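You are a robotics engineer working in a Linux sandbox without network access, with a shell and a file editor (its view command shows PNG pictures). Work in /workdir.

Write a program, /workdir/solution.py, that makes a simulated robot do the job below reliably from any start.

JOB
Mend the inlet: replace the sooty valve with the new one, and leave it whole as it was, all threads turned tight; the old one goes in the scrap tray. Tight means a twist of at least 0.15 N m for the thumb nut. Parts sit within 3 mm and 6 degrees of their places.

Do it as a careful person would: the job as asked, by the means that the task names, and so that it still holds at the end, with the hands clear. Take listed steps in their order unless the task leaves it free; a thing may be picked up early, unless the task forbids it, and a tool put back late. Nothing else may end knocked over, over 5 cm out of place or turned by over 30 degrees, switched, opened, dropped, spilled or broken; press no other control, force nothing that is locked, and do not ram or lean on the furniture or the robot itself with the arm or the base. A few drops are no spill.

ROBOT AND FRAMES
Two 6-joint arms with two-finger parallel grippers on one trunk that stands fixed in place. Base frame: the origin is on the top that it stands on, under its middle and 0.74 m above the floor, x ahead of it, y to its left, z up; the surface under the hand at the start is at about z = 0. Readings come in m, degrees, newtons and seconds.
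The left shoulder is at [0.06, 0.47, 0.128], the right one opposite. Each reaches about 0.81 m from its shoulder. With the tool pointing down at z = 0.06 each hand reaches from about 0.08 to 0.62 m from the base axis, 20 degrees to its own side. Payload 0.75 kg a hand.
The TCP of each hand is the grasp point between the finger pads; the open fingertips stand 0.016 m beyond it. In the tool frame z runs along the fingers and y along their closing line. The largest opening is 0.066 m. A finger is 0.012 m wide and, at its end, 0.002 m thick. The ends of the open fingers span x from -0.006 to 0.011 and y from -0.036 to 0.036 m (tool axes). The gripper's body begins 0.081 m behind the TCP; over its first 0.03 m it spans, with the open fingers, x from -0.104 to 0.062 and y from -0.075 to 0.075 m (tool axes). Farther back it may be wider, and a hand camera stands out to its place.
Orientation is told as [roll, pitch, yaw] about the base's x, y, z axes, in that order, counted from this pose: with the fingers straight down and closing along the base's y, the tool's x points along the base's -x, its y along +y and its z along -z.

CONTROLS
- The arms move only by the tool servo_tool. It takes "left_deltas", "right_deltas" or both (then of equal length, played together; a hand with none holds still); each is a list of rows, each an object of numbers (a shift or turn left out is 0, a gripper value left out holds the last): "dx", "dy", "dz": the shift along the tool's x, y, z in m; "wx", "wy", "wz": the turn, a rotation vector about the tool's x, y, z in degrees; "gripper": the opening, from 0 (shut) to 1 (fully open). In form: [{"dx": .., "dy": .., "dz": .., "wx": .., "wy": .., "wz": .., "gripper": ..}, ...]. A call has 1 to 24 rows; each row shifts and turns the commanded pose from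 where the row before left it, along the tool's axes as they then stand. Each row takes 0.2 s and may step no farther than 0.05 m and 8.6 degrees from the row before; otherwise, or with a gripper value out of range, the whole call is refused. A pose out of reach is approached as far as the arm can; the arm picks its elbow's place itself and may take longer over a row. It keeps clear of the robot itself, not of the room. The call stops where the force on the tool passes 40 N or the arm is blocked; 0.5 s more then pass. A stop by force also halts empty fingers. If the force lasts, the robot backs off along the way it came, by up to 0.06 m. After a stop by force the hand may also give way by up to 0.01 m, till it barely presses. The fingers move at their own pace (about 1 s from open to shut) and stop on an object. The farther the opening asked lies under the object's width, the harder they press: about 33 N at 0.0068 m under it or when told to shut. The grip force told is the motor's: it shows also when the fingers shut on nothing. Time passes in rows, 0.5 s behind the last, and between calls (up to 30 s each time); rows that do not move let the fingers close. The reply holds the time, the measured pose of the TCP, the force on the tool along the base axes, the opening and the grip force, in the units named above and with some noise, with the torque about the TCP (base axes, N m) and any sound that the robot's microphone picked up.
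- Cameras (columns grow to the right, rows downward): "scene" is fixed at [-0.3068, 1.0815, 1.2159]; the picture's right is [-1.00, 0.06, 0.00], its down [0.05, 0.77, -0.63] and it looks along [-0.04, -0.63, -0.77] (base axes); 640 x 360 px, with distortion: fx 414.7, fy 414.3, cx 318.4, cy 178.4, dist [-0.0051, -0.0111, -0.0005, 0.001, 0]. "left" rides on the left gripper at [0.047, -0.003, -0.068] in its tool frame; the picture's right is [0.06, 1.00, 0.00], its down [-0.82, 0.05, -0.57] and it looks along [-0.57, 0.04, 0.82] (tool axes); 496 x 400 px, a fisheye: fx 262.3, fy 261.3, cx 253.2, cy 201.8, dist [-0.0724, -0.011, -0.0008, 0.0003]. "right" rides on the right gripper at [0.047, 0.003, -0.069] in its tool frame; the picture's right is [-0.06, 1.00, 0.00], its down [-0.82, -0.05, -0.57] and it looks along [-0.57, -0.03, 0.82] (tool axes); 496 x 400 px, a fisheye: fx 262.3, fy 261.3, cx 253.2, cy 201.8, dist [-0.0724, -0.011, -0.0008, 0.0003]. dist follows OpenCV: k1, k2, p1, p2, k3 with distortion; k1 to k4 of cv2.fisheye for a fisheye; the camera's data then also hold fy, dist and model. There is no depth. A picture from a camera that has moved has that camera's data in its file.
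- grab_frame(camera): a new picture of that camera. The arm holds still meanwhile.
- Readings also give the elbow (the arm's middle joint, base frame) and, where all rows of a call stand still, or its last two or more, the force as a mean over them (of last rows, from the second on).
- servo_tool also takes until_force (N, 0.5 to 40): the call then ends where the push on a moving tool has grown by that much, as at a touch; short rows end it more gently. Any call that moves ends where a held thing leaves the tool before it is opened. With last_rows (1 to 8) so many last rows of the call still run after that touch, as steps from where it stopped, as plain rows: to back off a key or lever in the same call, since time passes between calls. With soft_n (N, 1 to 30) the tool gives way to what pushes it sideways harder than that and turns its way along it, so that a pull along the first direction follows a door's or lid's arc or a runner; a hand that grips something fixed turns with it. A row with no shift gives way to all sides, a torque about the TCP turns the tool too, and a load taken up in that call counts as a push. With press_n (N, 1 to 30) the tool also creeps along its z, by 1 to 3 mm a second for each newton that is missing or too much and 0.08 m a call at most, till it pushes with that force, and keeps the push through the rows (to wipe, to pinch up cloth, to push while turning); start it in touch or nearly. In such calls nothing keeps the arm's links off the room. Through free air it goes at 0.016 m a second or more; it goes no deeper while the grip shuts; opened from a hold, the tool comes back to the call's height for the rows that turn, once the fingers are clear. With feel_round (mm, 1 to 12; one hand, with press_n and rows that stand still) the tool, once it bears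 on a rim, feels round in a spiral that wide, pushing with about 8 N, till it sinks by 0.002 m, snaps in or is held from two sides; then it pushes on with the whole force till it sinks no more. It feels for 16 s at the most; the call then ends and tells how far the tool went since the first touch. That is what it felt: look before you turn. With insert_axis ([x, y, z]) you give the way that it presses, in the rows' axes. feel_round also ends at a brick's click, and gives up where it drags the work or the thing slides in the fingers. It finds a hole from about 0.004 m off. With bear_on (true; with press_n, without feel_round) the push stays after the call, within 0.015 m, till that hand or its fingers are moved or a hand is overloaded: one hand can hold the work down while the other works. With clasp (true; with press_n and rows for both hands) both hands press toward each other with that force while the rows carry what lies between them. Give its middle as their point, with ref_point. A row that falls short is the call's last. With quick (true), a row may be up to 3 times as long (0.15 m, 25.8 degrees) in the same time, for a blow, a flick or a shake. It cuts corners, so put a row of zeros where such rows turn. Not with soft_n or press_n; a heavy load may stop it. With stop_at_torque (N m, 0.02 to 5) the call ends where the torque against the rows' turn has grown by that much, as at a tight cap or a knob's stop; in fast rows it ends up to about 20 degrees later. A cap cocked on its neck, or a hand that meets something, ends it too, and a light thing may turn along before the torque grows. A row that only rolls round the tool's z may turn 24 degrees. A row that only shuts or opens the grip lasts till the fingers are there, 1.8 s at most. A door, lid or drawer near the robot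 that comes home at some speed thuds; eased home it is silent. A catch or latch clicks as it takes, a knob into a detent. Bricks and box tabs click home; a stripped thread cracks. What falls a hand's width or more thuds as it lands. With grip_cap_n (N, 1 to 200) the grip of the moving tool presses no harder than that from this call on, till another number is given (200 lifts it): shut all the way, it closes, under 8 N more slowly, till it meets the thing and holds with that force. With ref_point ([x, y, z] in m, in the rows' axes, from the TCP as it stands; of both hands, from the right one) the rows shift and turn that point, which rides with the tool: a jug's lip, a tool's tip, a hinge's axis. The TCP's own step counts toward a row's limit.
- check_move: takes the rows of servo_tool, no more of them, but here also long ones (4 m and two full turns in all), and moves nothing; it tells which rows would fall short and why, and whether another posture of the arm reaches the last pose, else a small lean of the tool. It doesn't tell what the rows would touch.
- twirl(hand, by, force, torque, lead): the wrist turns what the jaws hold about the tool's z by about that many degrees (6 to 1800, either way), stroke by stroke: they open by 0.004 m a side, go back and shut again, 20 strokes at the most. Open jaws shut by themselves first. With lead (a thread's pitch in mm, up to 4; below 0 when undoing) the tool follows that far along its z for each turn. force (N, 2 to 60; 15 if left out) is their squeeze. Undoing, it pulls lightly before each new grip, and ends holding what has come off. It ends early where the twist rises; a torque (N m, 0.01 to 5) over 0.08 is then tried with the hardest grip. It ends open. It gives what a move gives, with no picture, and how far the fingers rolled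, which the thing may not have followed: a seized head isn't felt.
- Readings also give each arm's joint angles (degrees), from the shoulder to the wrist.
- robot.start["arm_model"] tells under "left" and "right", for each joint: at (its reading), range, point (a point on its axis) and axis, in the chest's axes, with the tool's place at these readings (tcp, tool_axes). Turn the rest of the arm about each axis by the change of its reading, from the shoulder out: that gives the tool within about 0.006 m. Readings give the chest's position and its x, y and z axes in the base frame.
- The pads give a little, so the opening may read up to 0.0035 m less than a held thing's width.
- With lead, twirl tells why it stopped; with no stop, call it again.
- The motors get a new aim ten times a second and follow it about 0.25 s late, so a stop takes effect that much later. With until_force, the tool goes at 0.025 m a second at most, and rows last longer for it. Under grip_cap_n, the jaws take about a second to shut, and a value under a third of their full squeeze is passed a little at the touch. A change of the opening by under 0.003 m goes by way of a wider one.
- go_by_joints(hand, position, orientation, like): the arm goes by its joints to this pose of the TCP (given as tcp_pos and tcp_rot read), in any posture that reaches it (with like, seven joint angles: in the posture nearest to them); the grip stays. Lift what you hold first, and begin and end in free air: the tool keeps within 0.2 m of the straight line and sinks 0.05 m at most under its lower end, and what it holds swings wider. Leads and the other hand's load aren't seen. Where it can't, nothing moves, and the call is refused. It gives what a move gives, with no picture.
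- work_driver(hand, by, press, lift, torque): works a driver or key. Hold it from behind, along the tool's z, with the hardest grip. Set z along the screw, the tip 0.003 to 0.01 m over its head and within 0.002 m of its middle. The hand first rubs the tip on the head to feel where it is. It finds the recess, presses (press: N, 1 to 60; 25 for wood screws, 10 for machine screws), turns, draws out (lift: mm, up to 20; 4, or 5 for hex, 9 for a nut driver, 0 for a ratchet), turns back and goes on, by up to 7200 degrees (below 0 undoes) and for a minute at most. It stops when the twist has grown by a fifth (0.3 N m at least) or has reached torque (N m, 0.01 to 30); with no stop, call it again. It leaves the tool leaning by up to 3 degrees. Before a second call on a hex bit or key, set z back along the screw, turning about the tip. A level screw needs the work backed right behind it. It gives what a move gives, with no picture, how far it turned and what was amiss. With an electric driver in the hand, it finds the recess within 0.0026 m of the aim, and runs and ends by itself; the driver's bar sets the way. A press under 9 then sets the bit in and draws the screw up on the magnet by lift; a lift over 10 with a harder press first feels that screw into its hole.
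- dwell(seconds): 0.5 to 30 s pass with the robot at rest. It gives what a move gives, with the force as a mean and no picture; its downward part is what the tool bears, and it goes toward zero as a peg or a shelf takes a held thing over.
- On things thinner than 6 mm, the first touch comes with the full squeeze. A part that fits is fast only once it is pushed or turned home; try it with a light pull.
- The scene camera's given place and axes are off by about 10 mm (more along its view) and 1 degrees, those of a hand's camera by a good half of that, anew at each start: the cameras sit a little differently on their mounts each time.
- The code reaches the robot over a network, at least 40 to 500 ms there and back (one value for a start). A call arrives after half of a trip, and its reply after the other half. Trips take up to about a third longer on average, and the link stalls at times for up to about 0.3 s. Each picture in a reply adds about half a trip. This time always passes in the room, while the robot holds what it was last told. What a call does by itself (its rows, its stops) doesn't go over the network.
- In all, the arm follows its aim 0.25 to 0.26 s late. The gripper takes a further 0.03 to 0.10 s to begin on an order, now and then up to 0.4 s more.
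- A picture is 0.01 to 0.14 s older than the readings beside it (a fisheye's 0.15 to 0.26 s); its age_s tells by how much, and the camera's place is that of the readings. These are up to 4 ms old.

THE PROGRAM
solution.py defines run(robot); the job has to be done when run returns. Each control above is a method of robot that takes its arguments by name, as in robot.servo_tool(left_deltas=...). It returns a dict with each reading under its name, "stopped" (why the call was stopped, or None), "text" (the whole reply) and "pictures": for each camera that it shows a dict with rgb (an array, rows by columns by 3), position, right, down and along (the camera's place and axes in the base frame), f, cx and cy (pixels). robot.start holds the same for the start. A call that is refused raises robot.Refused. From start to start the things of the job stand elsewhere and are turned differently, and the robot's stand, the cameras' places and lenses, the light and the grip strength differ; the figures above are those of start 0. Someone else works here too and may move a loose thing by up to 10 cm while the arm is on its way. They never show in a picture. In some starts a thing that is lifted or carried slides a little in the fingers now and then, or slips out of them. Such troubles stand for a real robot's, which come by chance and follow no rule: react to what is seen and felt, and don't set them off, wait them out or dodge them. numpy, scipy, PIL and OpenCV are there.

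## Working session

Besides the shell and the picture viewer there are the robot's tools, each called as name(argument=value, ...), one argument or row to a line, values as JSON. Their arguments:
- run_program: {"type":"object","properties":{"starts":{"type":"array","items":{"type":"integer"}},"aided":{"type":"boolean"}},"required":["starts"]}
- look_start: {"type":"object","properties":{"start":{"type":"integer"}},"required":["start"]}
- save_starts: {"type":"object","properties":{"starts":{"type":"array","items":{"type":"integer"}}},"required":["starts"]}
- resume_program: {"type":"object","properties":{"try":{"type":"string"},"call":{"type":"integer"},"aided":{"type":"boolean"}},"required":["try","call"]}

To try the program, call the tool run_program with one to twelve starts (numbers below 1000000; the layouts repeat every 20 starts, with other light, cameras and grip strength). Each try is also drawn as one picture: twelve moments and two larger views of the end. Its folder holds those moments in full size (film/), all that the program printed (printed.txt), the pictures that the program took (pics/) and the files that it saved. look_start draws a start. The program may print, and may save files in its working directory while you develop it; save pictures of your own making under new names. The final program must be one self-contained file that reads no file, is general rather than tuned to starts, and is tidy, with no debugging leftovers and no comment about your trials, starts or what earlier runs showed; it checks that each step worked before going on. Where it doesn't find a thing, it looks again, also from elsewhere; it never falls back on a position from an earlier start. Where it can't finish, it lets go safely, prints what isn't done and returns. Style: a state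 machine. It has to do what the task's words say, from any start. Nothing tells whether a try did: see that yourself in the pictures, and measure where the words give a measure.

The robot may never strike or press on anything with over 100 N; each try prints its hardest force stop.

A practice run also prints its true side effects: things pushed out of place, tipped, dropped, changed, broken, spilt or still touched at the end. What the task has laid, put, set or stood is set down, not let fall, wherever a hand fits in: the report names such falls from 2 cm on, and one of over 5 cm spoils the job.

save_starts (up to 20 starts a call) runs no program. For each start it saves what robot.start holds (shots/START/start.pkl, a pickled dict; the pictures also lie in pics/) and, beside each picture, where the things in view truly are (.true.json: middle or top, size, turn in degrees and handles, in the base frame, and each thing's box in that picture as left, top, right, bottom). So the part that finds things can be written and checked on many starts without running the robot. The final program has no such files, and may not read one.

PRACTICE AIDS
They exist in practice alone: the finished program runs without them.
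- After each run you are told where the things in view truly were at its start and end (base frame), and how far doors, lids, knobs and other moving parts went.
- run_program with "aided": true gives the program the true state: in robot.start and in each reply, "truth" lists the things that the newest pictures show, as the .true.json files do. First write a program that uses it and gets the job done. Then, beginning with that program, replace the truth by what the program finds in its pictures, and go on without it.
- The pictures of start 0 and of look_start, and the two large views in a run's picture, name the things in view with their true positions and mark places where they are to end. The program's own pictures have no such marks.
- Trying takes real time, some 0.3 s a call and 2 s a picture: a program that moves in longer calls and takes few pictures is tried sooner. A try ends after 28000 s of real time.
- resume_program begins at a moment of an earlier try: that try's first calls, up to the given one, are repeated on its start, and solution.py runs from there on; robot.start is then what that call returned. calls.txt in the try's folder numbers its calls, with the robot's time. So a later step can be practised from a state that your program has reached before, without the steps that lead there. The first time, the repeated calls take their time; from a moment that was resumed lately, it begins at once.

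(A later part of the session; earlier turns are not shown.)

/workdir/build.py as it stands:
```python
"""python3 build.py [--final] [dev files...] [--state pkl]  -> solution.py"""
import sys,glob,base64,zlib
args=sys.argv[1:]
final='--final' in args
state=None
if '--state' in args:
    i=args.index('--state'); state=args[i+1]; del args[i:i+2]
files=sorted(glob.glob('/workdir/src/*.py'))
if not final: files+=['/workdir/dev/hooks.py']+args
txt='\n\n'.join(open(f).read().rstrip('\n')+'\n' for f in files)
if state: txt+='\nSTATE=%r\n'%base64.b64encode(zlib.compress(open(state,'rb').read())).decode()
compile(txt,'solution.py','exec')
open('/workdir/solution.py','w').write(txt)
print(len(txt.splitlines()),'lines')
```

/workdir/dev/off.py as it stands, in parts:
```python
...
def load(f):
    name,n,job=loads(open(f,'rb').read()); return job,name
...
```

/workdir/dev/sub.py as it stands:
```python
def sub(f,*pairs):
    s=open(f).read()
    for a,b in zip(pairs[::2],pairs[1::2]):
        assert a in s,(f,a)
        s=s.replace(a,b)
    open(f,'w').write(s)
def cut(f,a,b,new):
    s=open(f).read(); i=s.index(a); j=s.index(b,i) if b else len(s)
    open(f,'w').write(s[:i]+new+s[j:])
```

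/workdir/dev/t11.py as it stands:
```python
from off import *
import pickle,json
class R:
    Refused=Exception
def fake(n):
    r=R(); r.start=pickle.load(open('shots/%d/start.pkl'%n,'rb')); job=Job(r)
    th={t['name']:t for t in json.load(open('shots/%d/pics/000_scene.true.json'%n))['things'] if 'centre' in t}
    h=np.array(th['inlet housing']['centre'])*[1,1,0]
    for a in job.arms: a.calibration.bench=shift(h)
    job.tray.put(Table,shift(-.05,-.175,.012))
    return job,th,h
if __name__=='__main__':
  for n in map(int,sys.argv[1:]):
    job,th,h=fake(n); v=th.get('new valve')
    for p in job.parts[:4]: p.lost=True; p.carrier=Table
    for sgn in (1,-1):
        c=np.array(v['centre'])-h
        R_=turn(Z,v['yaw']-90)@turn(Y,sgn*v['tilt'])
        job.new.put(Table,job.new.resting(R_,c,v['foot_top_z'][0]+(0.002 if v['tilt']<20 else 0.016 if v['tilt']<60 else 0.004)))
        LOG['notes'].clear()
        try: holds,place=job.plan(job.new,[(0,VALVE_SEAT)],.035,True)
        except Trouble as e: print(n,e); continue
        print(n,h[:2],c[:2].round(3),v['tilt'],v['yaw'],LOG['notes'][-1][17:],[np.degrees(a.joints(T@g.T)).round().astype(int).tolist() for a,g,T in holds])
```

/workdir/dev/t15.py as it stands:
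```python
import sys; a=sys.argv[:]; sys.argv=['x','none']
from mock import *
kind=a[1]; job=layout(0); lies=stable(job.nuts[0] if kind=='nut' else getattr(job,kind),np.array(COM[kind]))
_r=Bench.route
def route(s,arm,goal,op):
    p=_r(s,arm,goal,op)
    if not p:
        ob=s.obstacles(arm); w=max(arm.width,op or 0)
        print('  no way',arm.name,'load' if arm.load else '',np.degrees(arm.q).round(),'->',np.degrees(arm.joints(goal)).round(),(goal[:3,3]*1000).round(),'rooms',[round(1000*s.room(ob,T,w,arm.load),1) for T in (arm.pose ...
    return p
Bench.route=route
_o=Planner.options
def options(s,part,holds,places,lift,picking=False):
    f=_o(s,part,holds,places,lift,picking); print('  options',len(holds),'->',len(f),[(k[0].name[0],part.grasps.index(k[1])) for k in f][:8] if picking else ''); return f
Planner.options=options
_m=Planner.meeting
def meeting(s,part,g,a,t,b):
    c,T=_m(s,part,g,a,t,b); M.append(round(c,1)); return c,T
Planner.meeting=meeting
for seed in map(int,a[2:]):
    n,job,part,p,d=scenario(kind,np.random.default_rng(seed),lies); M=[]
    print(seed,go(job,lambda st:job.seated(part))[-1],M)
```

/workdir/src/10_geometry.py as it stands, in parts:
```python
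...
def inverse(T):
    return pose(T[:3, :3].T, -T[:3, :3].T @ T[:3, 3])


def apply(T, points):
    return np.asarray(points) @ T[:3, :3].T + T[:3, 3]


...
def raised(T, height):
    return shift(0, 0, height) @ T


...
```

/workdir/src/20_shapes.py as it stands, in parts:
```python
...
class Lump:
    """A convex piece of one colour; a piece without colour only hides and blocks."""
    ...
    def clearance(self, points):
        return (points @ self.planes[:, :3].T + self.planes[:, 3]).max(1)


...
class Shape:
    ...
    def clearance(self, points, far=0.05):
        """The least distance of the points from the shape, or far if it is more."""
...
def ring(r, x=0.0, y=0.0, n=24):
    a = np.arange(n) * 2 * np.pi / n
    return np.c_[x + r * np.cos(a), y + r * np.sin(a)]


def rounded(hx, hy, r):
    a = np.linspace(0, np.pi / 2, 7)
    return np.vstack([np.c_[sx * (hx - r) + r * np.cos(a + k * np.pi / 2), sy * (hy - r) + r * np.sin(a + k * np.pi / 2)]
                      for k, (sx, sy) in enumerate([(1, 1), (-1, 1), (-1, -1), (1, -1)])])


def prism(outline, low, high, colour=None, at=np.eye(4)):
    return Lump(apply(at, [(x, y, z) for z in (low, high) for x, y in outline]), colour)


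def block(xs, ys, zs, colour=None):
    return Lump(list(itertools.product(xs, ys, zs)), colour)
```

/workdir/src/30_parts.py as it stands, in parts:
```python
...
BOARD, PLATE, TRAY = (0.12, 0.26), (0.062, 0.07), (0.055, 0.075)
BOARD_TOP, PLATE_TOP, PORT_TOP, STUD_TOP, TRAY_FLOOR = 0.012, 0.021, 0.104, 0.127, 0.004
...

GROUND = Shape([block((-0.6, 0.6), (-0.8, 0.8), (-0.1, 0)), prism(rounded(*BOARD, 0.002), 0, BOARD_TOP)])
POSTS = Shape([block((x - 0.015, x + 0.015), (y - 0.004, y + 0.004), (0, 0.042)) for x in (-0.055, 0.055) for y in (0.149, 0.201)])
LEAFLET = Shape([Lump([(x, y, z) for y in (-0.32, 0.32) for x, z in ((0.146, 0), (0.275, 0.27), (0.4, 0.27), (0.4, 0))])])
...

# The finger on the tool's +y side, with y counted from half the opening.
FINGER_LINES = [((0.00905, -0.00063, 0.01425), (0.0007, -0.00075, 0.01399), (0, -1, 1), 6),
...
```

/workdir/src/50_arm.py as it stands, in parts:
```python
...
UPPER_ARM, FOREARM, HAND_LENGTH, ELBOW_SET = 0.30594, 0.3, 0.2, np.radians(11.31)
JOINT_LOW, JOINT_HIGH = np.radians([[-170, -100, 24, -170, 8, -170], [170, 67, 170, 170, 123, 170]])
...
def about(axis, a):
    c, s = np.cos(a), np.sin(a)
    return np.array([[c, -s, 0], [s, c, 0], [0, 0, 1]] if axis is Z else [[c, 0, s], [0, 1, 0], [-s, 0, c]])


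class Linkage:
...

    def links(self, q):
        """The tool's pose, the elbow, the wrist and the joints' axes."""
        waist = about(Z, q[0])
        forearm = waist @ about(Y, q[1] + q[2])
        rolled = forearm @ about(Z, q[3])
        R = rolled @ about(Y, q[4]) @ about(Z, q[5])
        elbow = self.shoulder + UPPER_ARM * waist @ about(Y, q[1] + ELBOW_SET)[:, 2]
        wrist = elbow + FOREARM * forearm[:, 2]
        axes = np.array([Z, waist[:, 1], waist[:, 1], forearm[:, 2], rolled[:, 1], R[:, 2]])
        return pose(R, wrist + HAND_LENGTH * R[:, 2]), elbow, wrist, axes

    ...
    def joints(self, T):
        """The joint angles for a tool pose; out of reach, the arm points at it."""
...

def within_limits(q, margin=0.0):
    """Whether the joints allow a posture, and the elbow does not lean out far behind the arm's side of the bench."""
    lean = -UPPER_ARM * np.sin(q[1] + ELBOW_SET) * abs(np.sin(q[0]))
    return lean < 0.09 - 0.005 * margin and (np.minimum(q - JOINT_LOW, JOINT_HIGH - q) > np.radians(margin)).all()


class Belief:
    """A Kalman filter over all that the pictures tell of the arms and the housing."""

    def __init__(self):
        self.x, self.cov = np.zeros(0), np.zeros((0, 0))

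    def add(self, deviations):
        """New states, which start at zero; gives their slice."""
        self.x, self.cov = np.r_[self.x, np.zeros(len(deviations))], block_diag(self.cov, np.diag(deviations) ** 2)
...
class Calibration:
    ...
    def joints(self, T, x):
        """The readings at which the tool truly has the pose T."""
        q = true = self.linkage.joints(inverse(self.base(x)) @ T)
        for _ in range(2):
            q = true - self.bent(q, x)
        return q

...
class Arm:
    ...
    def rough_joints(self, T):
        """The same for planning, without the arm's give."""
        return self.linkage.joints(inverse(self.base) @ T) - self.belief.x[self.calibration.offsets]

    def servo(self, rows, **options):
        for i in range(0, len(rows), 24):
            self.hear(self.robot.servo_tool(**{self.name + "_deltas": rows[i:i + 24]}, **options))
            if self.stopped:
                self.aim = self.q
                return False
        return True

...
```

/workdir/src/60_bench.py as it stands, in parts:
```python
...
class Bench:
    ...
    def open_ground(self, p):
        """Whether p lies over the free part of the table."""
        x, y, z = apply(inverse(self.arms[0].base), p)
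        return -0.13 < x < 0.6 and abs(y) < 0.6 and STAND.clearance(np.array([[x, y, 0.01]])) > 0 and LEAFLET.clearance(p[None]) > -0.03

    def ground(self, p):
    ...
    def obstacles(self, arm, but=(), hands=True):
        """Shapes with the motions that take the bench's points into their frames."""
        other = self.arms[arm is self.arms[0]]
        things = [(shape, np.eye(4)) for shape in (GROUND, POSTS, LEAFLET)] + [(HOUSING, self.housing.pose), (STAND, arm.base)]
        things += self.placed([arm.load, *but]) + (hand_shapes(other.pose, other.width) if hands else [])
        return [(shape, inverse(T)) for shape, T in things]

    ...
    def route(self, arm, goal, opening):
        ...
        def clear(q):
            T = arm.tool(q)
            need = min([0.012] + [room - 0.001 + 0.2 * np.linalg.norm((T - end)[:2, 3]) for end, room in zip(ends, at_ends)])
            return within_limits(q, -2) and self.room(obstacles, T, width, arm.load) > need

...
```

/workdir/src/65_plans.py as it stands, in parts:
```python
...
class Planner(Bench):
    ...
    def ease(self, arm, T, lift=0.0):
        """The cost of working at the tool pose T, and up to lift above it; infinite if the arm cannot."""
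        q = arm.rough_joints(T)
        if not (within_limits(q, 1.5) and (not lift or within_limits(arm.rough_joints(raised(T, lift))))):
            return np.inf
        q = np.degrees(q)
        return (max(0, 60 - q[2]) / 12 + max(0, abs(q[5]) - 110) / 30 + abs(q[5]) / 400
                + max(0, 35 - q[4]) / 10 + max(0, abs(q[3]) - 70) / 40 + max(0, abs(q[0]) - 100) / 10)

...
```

```bash
cd /workdir && python3 - <<'E'
import sys; sys.path.insert(0,'dev')
from sub import *
cut('src/30_parts.py','GROUND = Shape(','# The finger on the tool','''TABLE_EDGE, WALL = -0.43, -0.645
GROUND = Shape([block((-0.6, 0.6), (-0.8, 0.8), (-0.1, 0)), prism(rounded(*BOARD, 0.002), 0, BOARD_TOP)])
POSTS = Shape([block((x - 0.015, x + 0.015), (y - 0.004, y + 0.004), (0, 0.042)) for x in (-0.055, 0.055) for y in (0.149, 0.201)])
# The hands keep out of the places of the leaflet, the manual, the mug and the wall.
SURROUNDINGS = Shape([Lump([(x, y, z) for y in (-0.32, 0.32) for x, z in ((0.146, 0), (0.275, 0.27), (0.4, 0.27), (0.4, 0))]),
                      block((0.13, 0.4), (-0.49, -0.31), (0, 0.02)), block((0.22, 0.4), (WALL, -0.49), (0, 0.11)),
                      block((-0.8, 0.8), (-0.8, WALL), (0, 0.8))])
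# In the base frame: the mast and the feet of the arms.
STAND = Shape([prism(ring(0.048, n=10), 0, 0.08), prism(ring(0.035, n=10), 0, 0.8)]
              + [lump for y in (-0.47, 0.47) for lump in (prism(ring(0.112, 0.06, y, 10), 0, 0.03), prism(ring(0.08, 0.06, y, 10), 0, 0.17),
                                                         block((-0.15, 0.06), (y - 0.06, y + 0.06), (0, 0.08)))])

''')
cut('src/50_arm.py','def within_limits','class Belief','')
sub('src/50_arm.py','''        elbow = self.shoulder + UPPER_ARM * waist @ about(Y, q[1] + ELBOW_SET)[:, 2]
''','''        elbow = self.elbow(q)
''','''    def links(self, q):''','''    def elbow(self, q):
        return self.shoulder + UPPER_ARM * about(Z, q[0]) @ about(Y, q[1] + ELBOW_SET)[:, 2]

    def links(self, q):''','''    def servo(self, rows''','''    def allows(self, q, margin=0.0):
        """Whether a posture keeps the joints within their ranges, by a margin in degrees, and the elbow off the wall."""
        return ((np.minimum(q - JOINT_LOW, JOINT_HIGH - q) > np.radians(margin)).all()
                and apply(self.base, self.linkage.elbow(q))[1] > WALL + 0.078 + 0.004 * margin)

    def servo(self, rows''')
sub('src/60_bench.py','within_limits(q, -2)','arm.allows(q, -2)','(GROUND, POSTS, LEAFLET)','(GROUND, POSTS, SURROUNDINGS)',
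'''        x, y, z = apply(inverse(self.arms[0].base), p)
        return -0.13 < x < 0.6 and abs(y) < 0.6 and STAND.clearance(np.array([[x, y, 0.01]])) > 0 and LEAFLET.clearance(p[None]) > -0.03
''','''        low = np.array([[p[0], p[1], 0.005]])
        return (TABLE_EDGE < p[0] < 0.2 and abs(p[1]) < 0.6 and STAND.clearance(apply(inverse(self.arms[0].base), low)) > 0
                and SURROUNDINGS.lumps[1].clearance(low)[0] > 0)
''')
sub('src/65_plans.py','within_limits(q, 1.5) and (not lift or within_limits(arm.rough_joints(raised(T, lift))))','arm.allows(q, 1.5) and (not lift or arm.allows(arm.rough_joints(raised(T, lift))))')
sub('dev/t15.py','within_limits(arm.joints(goal),-2)','arm.allows(arm.joints(goal),-2)')
E
grep -n "within_limits\|LEAFLET" src/*.py dev/mock.py; grep -v " fit " runs/012_start2/notes.txt | cut -c1-170 | tail -60
```

```text
116 == search
119 look r 141/162 corr [-0.1 -0.6 0.3 -0.2 0. -0.1] slid [0. 0. 0.] at [-35 -211 227]
121 look r 159/175 corr [-0.4 0.7 -0.1 -0.1 0. 0.] slid [0. 0. 0.] at [18 -189 228]
123 look r 17/17 corr [-0.2 -0.1 -0.2 0. 0. 0.] slid [0. 0. 0.] at [-170 -189 232]
125 look r 14/20 corr [0. 0. 0. 0. 0. 0.] slid [0. 0. 0.] at [20 -380 228]
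127 look r 181/199 corr [1.3 0.2 1.1 0.3 0. 0.] slid [0. 0. 0.] at [22 -1 222]
128 TROUBLE the right arm was stopped: stopped in row 15 (right hand): the arm was blocked (upper arm on something outside); the commanded pose is now the measured one
128 == recover
132 == survey
134 look r 191/224 corr [0.1 -0.5 -0.9 0. 0. 0.1] slid [0. 0. 0.] at [10 -62 235]
136 look r 200/233 corr [-0.2 0.1 0.2 -0.1 0. 0.] slid [0. 0. 0.] at [-1 -58 200]
139 look l 191/214 corr [0.1 -0.8 0. -0.1 -0.1 -0.1] slid [0. 0. 0.] at [10 59 235]
141 look l 203/228 corr [0.2 0.7 0.2 0.1 0. 0.1] slid [0. 0. 0.] at [0 59 196]
141 == search
144 look r 139/158 corr [-0.3 -0.4 0.4 -0.1 0. 0.] slid [0. 0. 0.] at [-37 -207 229]
146 look r 159/176 corr [-0.3 0.7 -0.4 -0.1 0. -0.1] slid [0. 0. 0.] at [19 -190 229]
148 look r 18/18 corr [-0.2 0. 0. 0. 0. 0.] slid [0. 0. 0.] at [-168 -189 232]
150 look r 16/21 corr [0. 0. 0. 0. 0. 0.] slid [0. 0. 0.] at [19 -379 230]
152 look r 184/202 corr [1.7 0. 1.1 0.3 0. 0.] slid [0. 0. 0.] at [23 0 221]
153 TROUBLE the right arm was stopped: stopped in row 16 (right hand): the arm was blocked (upper arm on something outside); the commanded pose is now the measured one
153 == recover
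157 == survey
159 look r 195/222 corr [0. -0.4 -0.8 0. 0. 0.1] slid [0. 0. 0.] at [8 -62 233]
161 look r 200/233 corr [0. 0. 0. -0.1 0. 0.] slid [0. 0. 0.] at [-1 -58 200]
164 look l 194/219 corr [0.1 -0.2 0. -0.1 0. -0.1] slid [0. 0. 0.] at [9 59 235]
166 look l 192/228 corr [-0.1 0.3 0.1 0.1 0. 0.1] slid [0. 0. 0.] at [-1 59 196]
166 == search
169 look r 140/160 corr [-0.2 -0.4 0.2 -0.2 0. 0.] slid [0. 0. 0.] at [-36 -209 227]
171 look r 158/174 corr [-0.1 0.5 -0.1 -0.1 0. -0.1] slid [0. 0. 0.] at [19 -191 228]
173 look r 16/16 corr [0.2 0.1 0.1 0. 0. -0.1] slid [0. 0. 0.] at [-169 -190 232]
175 look r 15/20 corr [0. 0. 0. 0. 0. 0.] slid [0. 0. 0.] at [20 -379 230]
177 look r 185/202 corr [0.8 0.4 0.7 0.2 0. 0.] slid [0. 0. 0.] at [22 0 222]
178 TROUBLE the right arm was stopped: stopped in row 16 (right hand): the arm was blocked (upper arm on something outside); the commanded pose is now the measured one
178 == recover
182 == survey
184 look r 194/223 corr [-0.1 -0.5 -0.4 0. 0.1 0.2] slid [0. 0. 0.] at [9 -61 235]
186 look r 201/232 corr [-0.2 0. -0.1 -0.1 0. 0.] slid [0. 0. 0.] at [-1 -59 200]
189 look l 191/214 corr [-0.2 -0.3 -0.3 0. 0. -0.1] slid [0. 0. 0.] at [9 58 237]
191 look l 195/225 corr [0. 0.1 0.2 0. 0. 0.1] slid [0. 0. 0.] at [-1 59 197]
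191 == search
194 look r 138/163 corr [-0.2 -0.5 0.1 -0.1 0. -0.1] slid [0. 0. 0.] at [-35 -210 226]
196 look r 156/175 corr [-0.4 0.7 0. 0. 0. 0.] slid [0. 0. 0.] at [19 -190 229]
198 look r 16/16 corr [0.3 -0.1 -0.2 0. 0. -0.1] slid [0. 0. 0.] at [-169 -190 232]
200 look r 15/20 corr [0. 0. 0. 0. 0. 0.] slid [0. 0. 0.] at [20 -379 229]
202 look r 182/201 corr [1.1 0.1 0.9 0.2 0. 0.1] slid [0. 0. 0.] at [21 1 223]
203 TROUBLE the right arm was stopped: stopped in row 16 (right hand): the arm was blocked (upper arm on something outside); the commanded pose is now the measured one
203 == recover
207 == survey
209 look r 193/231 corr [-0.1 -0.2 -0.6 0.1 0. 0.2] slid [0. 0. 0.] at [12 -60 235]
211 look r 199/231 corr [-0.1 0.2 -0.1 -0.1 0. -0.1] slid [0. 0. 0.] at [0 -60 200]
214 look l 194/216 corr [0. 0. 0.3 -0.1 0. -0.2] slid [0. 0. 0.] at [9 59 235]
216 look l 191/228 corr [0.2 0. -0.2 0. 0. 0.2] slid [0. 0. 0.] at [-1 59 197]
216 == search
219 look r 129/153 corr [-0.1 -0.7 0.1 -0.2 0. -0.1] slid [0. 0. 0.] at [-36 -210 226]
221 look r 155/174 corr [-0.3 0.8 -0.1 -0.1 0. 0.] slid [0. 0. 0.] at [19 -190 228]
223 look r 17/18 corr [0.2 -0.1 0. 0. 0. -0.1] slid [0. 0. 0.] at [-168 -189 232]
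225 look r 15/20 corr [0. 0. 0. 0. 0. 0.] slid [0. 0. 0.] at [19 -380 229]
227 look r 183/200 corr [1. 0.1 0.9 0.2 0. 0.1] slid [0. 0. 0.] at [22 0 222]
228 TROUBLE the right arm was stopped: stopped in row 16 (right hand): the arm was blocked (upper arm on something outside); the commanded pose is now the measured one
228 == give_up
```

```bash
cd /workdir && grep -v " fit " runs/012_start2/notes.txt | cut -c1-190 | sed -n '1,400p' | awk '$1>70 && $1<118'; echo; grep -v " fit " runs/012_start3/notes.txt | grep -E "hold|==|TROUBLE" | cut -c1-150 | head -50; cat runs/012_start2/printed.txt | tail -20
```

```text
71 pull [-0.3 -0.7 3.7] 0.0204 0.03
73 look r 113/147 corr [-0.2 -0.4 -0.6 -0.1 0.2 0.1] slid [-0.6 -0.4 0.1] at [-1 37 176]
73 hold 0.0204 [0.4 -0.1 2. 0.2 0.2 0.3]
77 TROUBLE the right arm was stopped: stopped in row 13 (right hand): the held thing left the tool; the commanded pose is now the measured one
77 == recover
82 == survey
84 look r 188/222 corr [-0.4 -0.2 -0.4 0.1 0. 0.1] slid [0.1 0.2 0.1] at [11 -59 236]
86 look r 127/154 corr [-0.1 0.3 -0.3 -0.1 0. 0.1] slid [0. -0.1 0.1] at [-1 -60 200]
89 look l 187/207 corr [1. -1.2 3.4 -0.8 -0.3 0.1] slid [0. 0.1 0.] at [13 57 239]
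91 look l 193/225 corr [-0.2 0.5 -0.3 0.2 0. 0.1] slid [0. 0. 0.] at [-1 59 197]
91 == search
94 look r 128/149 corr [0.4 -1.1 0.9 -0.1 0. -0.2] slid [0. 0.1 0.] at [-35 -210 227]
96 look r 157/174 corr [-0.9 1.1 -0.1 -0.1 0. -0.1] slid [-0.1 0. -0.1] at [19 -189 229]
98 look r 17/17 corr [-0.4 -0.3 -0.6 -0.1 0. 0.] slid [0. 0. 0.] at [-169 -190 231]
100 look r 15/20 corr [0. 0. 0. 0. 0. 0.] slid [0. 0. 0.] at [19 -379 229]
102 look r 184/199 corr [1.6 0.2 1.2 0.3 -0.1 0.] slid [0. 0. 0.] at [22 0 223]
103 TROUBLE the right arm was stopped: stopped in row 16 (right hand): the arm was blocked (upper arm on something outside); the commanded pose is now the measured one
103 == recover
107 == survey
109 look r 192/227 corr [0. -0.1 -0.7 0. 0.1 0.1] slid [0. 0. 0.] at [11 -60 235]
111 look r 199/232 corr [0. -0.1 -0.1 -0.1 0. 0.] slid [0. 0. 0.] at [0 -59 201]
114 look l 192/215 corr [0.5 -0.6 0. -0.1 0. -0.1] slid [0. 0. 0.] at [10 59 235]
116 look l 194/227 corr [-0.4 0.7 -0.2 0.2 0. 0.2] slid [0. 0. 0.] at [-1 59 196]
116 == search

0 == find_bench
0 == survey
14 == unscrew
61 hold 0.0203 [-0.2 0.1 0.6 0.3 0.8 -0.1]
64 hold 0.0203 [-0.2 0.1 0.6 0.3 0.8 -0.1]
64 TROUBLE the thumb nut has slipped
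64 == recover
70 hold 0.0203 [-0.2 0.1 0.6 0.3 0.8 -0.1]
70 TROUBLE the thumb nut has slipped
70 == recover
76 hold 0.0203 [-0.2 0.1 0.6 0.3 0.8 -0.1]
76 TROUBLE the thumb nut has slipped
76 == recover
82 hold 0.0203 [-0.2 0.1 0.6 0.3 0.8 -0.1]
82 TROUBLE the thumb nut has slipped
82 == recover
88 hold 0.0203 [-0.2 0.1 0.6 0.3 0.8 -0.1]
88 TROUBLE the thumb nut has slipped
88 == recover
94 hold 0.0203 [-0.2 0.1 0.6 0.3 0.8 -0.1]
94 TROUBLE the thumb nut has slipped
94 == recover
100 hold 0.0203 [-0.2 0.1 0.6 0.3 0.8 -0.1]
100 TROUBLE the thumb nut has slipped
100 == give_up
unscrew: the right arm was stopped: stopped in row 13 (right hand): the held thing left the tool; the commanded pose is now the measured one
search: the right arm was stopped: stopped in row 16 (right hand): the arm was blocked (upper arm on something outside); the commanded pose is now the measured one
search: the right arm was stopped: stopped in row 15 (right hand): the arm was blocked (upper arm on something outside); the commanded pose is now the measured one
search: the right arm was stopped: stopped in row 16 (right hand): the arm was blocked (upper arm on something outside); the commanded pose is now the measured one
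search: the right arm was stopped: stopped in row 16 (right hand): the arm was blocked (upper arm on something outside); the commanded pose is now the measured one
search: the right arm was stopped: stopped in row 16 (right hand): the arm was blocked (upper arm on something outside); the commanded pose is now the measured one
search: the right arm was stopped: stopped in row 16 (right hand): the arm was blocked (upper arm on something outside); the commanded pose is now the measured one
Not finished: the sooty valve is not in the scrap tray; the new valve is not fitted; the nuts have not both been tightened
calls 232 pics 70 cpu 93
```

```bash
cd /workdir && python3 dev/show.py 012_start2 94 96 98 100 102 86 -n -s 1.2 && python3 - <<'E'
import pickle
L=pickle.load(open('runs/012_start2/log.pkl','rb'))
for c in L['calls']:
    if c[0] in (77,94,96):
        print(c[0],c[1],c[3]['text'][:700] if c[0]==77 else '')
        for t in c[3].get('truth',[]) if isinstance(c[3].get('truth'),list) else []: print('  ',t)
E
```

```text
77 servo_tool time: 197.9
left_tcp_pos: [0.2106, 0.4227, 0.2757]
left_tcp_rot: [-0.9, 2.2, -3.4]
left_force: [0.0, -0.3, 0.6]
left_moment: [0.02, 0.01, -0.04]
left_grip_width: 0.066
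left_grasp_force: 0.0
left_joint angles: [15.8, -35.8, 0.0, 112.5, 1.4, 105.3, 12.7]
left_elbow: [-0.0631, 0.505, 0.4059]
right_tcp_pos: [0.1762, -0.2278, 0.1554]
right_tcp_rot: [-3.0, -2.2, 57.8]
right_force: [0.1, 0.1, -3.3]
right_moment: [0.12, -0.08, 0.02]
right_grip_width: 0.0
right_grasp_force: 26.2
right_joint angles: [66.8, -16.3, 0.0, 121.4, -3.4, 73.3, 10.0]
right_elbow: [0.049, -0.4949, 0.433]
right joints allow a turn about the tool's z of: [160.0, -180.0]
chest position: [0.0001, 0.0001, 0.1281]
chest axes: [[1.0,
   {'name': 'new valve', 'centre': [0.082, 0.172, 0.021], 'size': [0.1, 0.046, 0.033], 'yaw': 110.0, 'tilt': 80, 'foot_top_z': [-0.004, 0.047]}
   {'name': 'inlet manifold', 'centre': [0.195, -0.03, 0.13], 'size': [0.1, 0.075, 0.039], 'yaw': -90.0, 'tilt': 0, 'foot_top_z': [0.111, 0.15]}
   {'name': 'thumb nut', 'centre': [0.346, -0.227, 0.009], 'size': [0.022, 0.022, 0.036], 'yaw': 4.0, 'tilt': 80, 'foot_top_z': [-0.007, 0.026]}
   {'name': 'thumb nut', 'centre': [0.21, -0.068, 0.135], 'size': [0.022, 0.022, 0.036], 'yaw': -90.0, 'tilt': 0, 'foot_top_z': [0.117, 0.153]}
   {'name': 'sooty valve', 'centre': [0.21, -0.03, 0.095], 'size': [0.1, 0.046, 0.033], 'yaw': -90.0, 'tilt': 0, 'foot_top_z': [0.078, 0.111]}
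   {'name': 'scrap tray', 'top': [0.16, -0.205, 0.016], 'size': [0.144, 0.104], 'yaw': -90.0}
   {'name': 'scrap tray', 'centre': [0.16, -0.205, 0.027], 'size': [0.15, 0.11, 0.03], 'yaw': -90.0, 'tilt': 0, 'foot_top_z': [0.012, 0.042]}
   {'name': 'inlet housing', 'centre': [0.21, -0.03, 0.07], 'size': [0.14, 0.124, 0.115], 'yaw': -90.0, 'tilt': 0, 'foot_top_z': [0.012, 0.127]}
   {'name': 'reed valve board', 'centre': [0.21, -0.03, 0.021], 'size': [0.52, 0.24, 0.042], 'yaw': -90.0, 'tilt': 0, 'foot_top_z': [0.0, 0.042]}
   {'name': 'reed valve leaflet', 'centre': [0.452, -0.079, 0.133], 'size': [0.42, 0.193, 0.265], 'yaw': -89.0, 'tilt': 0, 'foot_top_z': [0.0, 0.265]}
   {'name': 'workshop manual', 'centre': [0.455, -0.43, 0.009], 'size': [0.15, 0.21, 0.018], 'yaw': -84.0, 'tilt': 0, 'foot_top_z': [0.0, 0.018]}
94 grab_frame 
   {'name': 'new valve', 'centre': [0.082, 0.172, 0.021], 'size': [0.1, 0.046, 0.033], 'yaw': 110.0, 'tilt': 80, 'foot_top_z': [-0.004, 0.047]}
   {'name': 'inlet manifold', 'centre': [0.195, -0.03, 0.13], 'size': [0.1, 0.075, 0.039], 'yaw': -90.0, 'tilt': 0, 'foot_top_z': [0.111, 0.15]}
   {'name': 'thumb nut', 'centre': [0.346, -0.227, 0.009], 'size': [0.022, 0.022, 0.036], 'yaw': 4.0, 'tilt': 80, 'foot_top_z': [-0.007, 0.026]}
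   {'name': 'thumb nut', 'centre': [0.21, -0.068, 0.135], 'size': [0.022, 0.022, 0.036], 'yaw': -90.0, 'tilt': 0, 'foot_top_z': [0.117, 0.153]}
   {'name': 'sooty valve', 'centre': [0.21, -0.03, 0.095], 'size': [0.1, 0.046, 0.033], 'yaw': -90.0, 'tilt': 0, 'foot_top_z': [0.078, 0.111]}
   {'name': 'scrap tray', 'top': [0.16, -0.205, 0.016], 'size': [0.144, 0.104], 'yaw': -90.0}
   {'name': 'scrap tray', 'centre': [0.16, -0.205, 0.027], 'size': [0.15, 0.11, 0.03], 'yaw': -90.0, 'tilt': 0, 'foot_top_z': [0.012, 0.042]}
   {'name': 'inlet housing', 'centre': [0.21, -0.03, 0.07], 'size': [0.14, 0.124, 0.115], 'yaw': -90.0, 'tilt': 0, 'foot_top_z': [0.012, 0.127]}
   {'name': 'reed valve board', 'centre': [0.21, -0.03, 0.021], 'size': [0.52, 0.24, 0.042], 'yaw': -90.0, 'tilt': 0, 'foot_top_z': [0.0, 0.042]}
   {'name': 'reed valve leaflet', 'centre': [0.452, -0.079, 0.133], 'size': [0.42, 0.193, 0.265], 'yaw': -89.0, 'tilt': 0, 'foot_top_z': [0.0, 0.265]}
   {'name': 'workshop manual', 'centre': [0.455, -0.43, 0.009], 'size': [0.15, 0.21, 0.018], 'yaw': -84.0, 'tilt': 0, 'foot_top_z': [0.0, 0.018]}
96 grab_frame 
   {'name': 'new valve', 'centre': [0.082, 0.172, 0.021], 'size': [0.1, 0.046, 0.033], 'yaw': 110.0, 'tilt': 80, 'foot_top_z': [-0.004, 0.047]}
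   {'name': 'inlet manifold', 'centre': [0.195, -0.03, 0.13], 'size': [0.1, 0.075, 0.039], 'yaw': -90.0, 'tilt': 0, 'foot_top_z': [0.111, 0.15]}
   {'name': 'thumb nut', 'centre': [0.346, -0.227, 0.009], 'size': [0.022, 0.022, 0.036], 'yaw': 4.0, 'tilt': 80, 'foot_top_z': [-0.007, 0.026]}
   {'name': 'thumb nut', 'centre': [0.21, -0.068, 0.135], 'size': [0.022, 0.022, 0.036], 'yaw': -90.0, 'tilt': 0, 'foot_top_z': [0.117, 0.153]}
   {'name': 'sooty valve', 'centre': [0.21, -0.03, 0.095], 'size': [0.1, 0.046, 0.033], 'yaw': -90.0, 'tilt': 0, 'foot_top_z': [0.078, 0.111]}
   {'name': 'scrap tray', 'top': [0.16, -0.205, 0.016], 'size': [0.144, 0.104], 'yaw': -90.0}
   {'name': 'scrap tray', 'centre': [0.16, -0.205, 0.027], 'size': [0.15, 0.11, 0.03], 'yaw': -90.0, 'tilt': 0, 'foot_top_z': [0.012, 0.042]}
   {'name': 'inlet housing', 'centre': [0.21, -0.03, 0.07], 'size': [0.14, 0.124, 0.115], 'yaw': -90.0, 'tilt': 0, 'foot_top_z': [0.012, 0.127]}
   {'name': 'reed valve board', 'centre': [0.21, -0.03, 0.021], 'size': [0.52, 0.24, 0.042], 'yaw': -90.0, 'tilt': 0, 'foot_top_z': [0.0, 0.042]}
   {'name': 'reed valve leaflet', 'centre': [0.452, -0.079, 0.133], 'size': [0.42, 0.193, 0.265], 'yaw': -89.0, 'tilt': 0, 'foot_top_z': [0.0, 0.265]}
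   {'name': 'workshop manual', 'centre': [0.455, -0.43, 0.009], 'size': [0.15, 0.21, 0.018], 'yaw': -84.0, 'tilt': 0, 'foot_top_z': [0.0, 0.018]}
```

View /workdir/tmp/m.png

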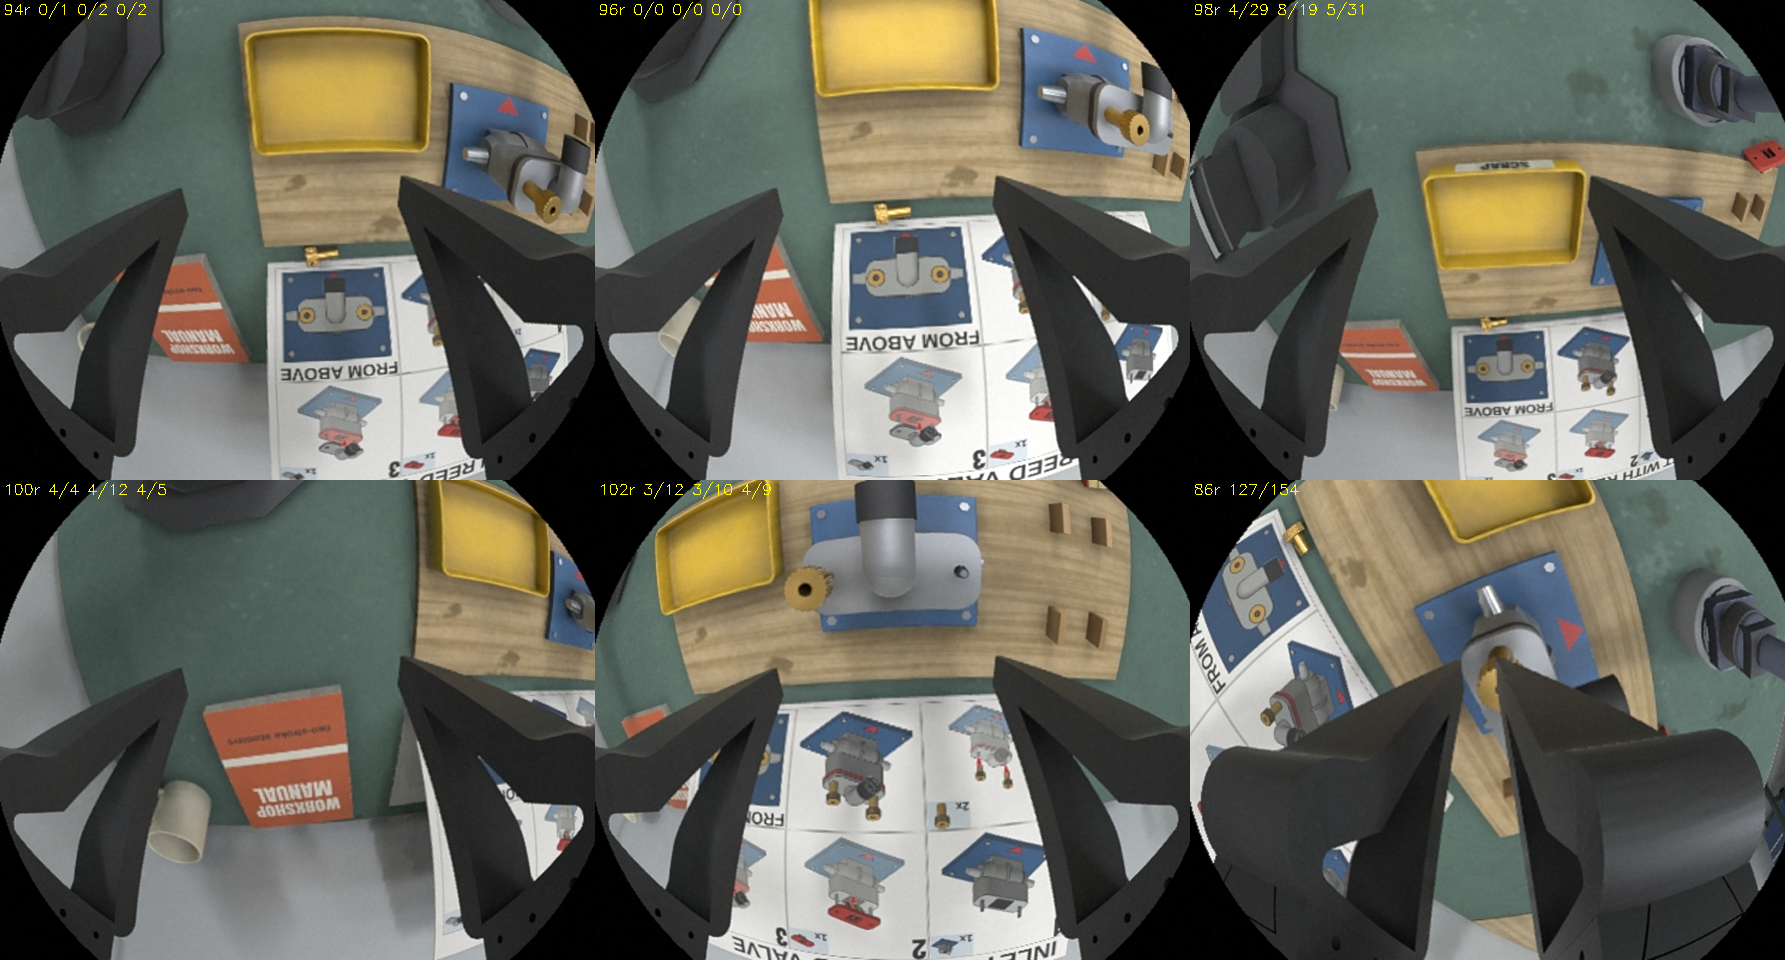

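```bash
cd /workdir && (python3 dev/mock.py layouts 0 1 2 3 4 5 6 7 8 9 > tmp/a.txt 2>&1 & python3 dev/mock.py layouts 10 11 12 13 14 15 16 17 18 19 > tmp/b.txt 2>&1; wait); cat tmp/a.txt tmp/b.txt; python3 build.py
```

```text
0 [-0.26  0.08] 0.42 0.26 0.47 0.33 0.41 0.49 0.41 0.29 | [-165 -160 0] [70 -160 12] [14 -330 0]  18s
1 [-0.21 -0.02] 0.41 0.26 0.47 0.33 0.57 0.45 0.43 0.29 | [0 330 0] [70 -160 12] [14 -330 0] [-50 24s
2 [-0.21  0.03] 0.33 0.42 0.48 0.33 0.47 0.50 0.36 0.44 | [70 -160 12] [70 -330 0] [84 330 0] [-5 22s
3 [-0.31 -0.02] 0.41 0.30 0.44 0.33 0.56 0.43 0.40 0.29 | [70 330 0] [70 -160 12] [-196 -240 0] [ 19s
4 [-0.31 -0.02] 0.37 0.30 0.32 0.33 0.49 0.35 0.40 0.29 | [-210 200 0] [70 -160 12] [-151 80 0] [ 18s
5 [-0.31  0.03] 0.41 0.34 0.32 0.35 0.43 0.35 0.43 0.37 | [0 330 0] [-165 -160 0] [84 -160 12] [- 13s
6 [-0.36 -0.02] 0.40 0.34 0.47 0.33 0.42 0.49 0.39 0.33 | [-210 240 0] [-165 -160 0] [14 330 0] [ 12s
7 [-0.21  0.03] 0.33 0.42 0.44 0.33 0.51 0.43 0.36 0.44 | [70 -160 12] [70 -330 0] [-151 280 0] [ 21s
8 [-0.31 -0.02] 0.37 0.30 0.48 0.33 0.54 0.46 0.40 0.29 | [-210 200 0] [70 -160 12] [84 330 0] [- 15s
9 [-0.26 -0.02] 0.41 0.30 0.44 0.32 0.45 0.43 0.43 0.29 | [0 330 0] [70 -160 12] [-151 280 0] [-5 14s
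10 [-0.36 -0.02] 0.35 0.34 0.31 0.33 0.56 0.33 0.37 0.33 | [-210 160 0] [-165 -160 0] [-151 -40 0] 21s
11 [-0.26  0.03] 0.41 0.26 0.47 0.33 0.64 0.49 0.43 0.29 | [0 330 0] [70 -160 12] [14 -330 0] [-50 20s
12 [-0.31  0.08] 0.38 0.30 0.47 0.35 0.66 0.48 0.37 0.29 | [-165 -120 0] [70 -160 12] [14 -330 0]  20s
13 [-0.31 -0.02] 0.41 0.30 0.44 0.33 0.71 0.43 0.43 0.29 | [0 330 0] [70 -160 12] [-196 -240 0] [- 19s
14 [-0.31  0.03] 0.44 0.26 0.47 0.35 0.45 0.49 0.37 0.36 | [-165 -160 0] [70 -160 12] [14 -330 0]  13s
15 [-0.26  0.03] 0.53 0.26 0.47 0.33 0.73 0.49 0.36 0.36 | [-165 -200 0] [70 -160 12] [14 -330 0]  21s
16 [-0.26 -0.02] 0.37 0.30 0.47 0.32 0.62 0.49 0.39 0.29 | [-165 240 0] [70 -160 12] [14 330 0] [- 21s
17 [-0.26  0.03] 0.41 0.26 0.47 0.33 0.43 0.49 0.43 0.29 | [0 330 0] [70 -160 12] [14 -330 0] [-50 14s
18 [-0.26 -0.02] 0.41 0.30 0.44 0.32 0.45 0.43 0.43 0.29 | [0 330 0] [70 -160 12] [-151 280 0] [-5 14s
19 [-0.26 -0.02] 0.41 0.30 0.47 0.32 0.58 0.49 0.40 0.29 | [70 330 0] [70 -160 12] [14 -330 0] [-5 20s
1901 lines
```

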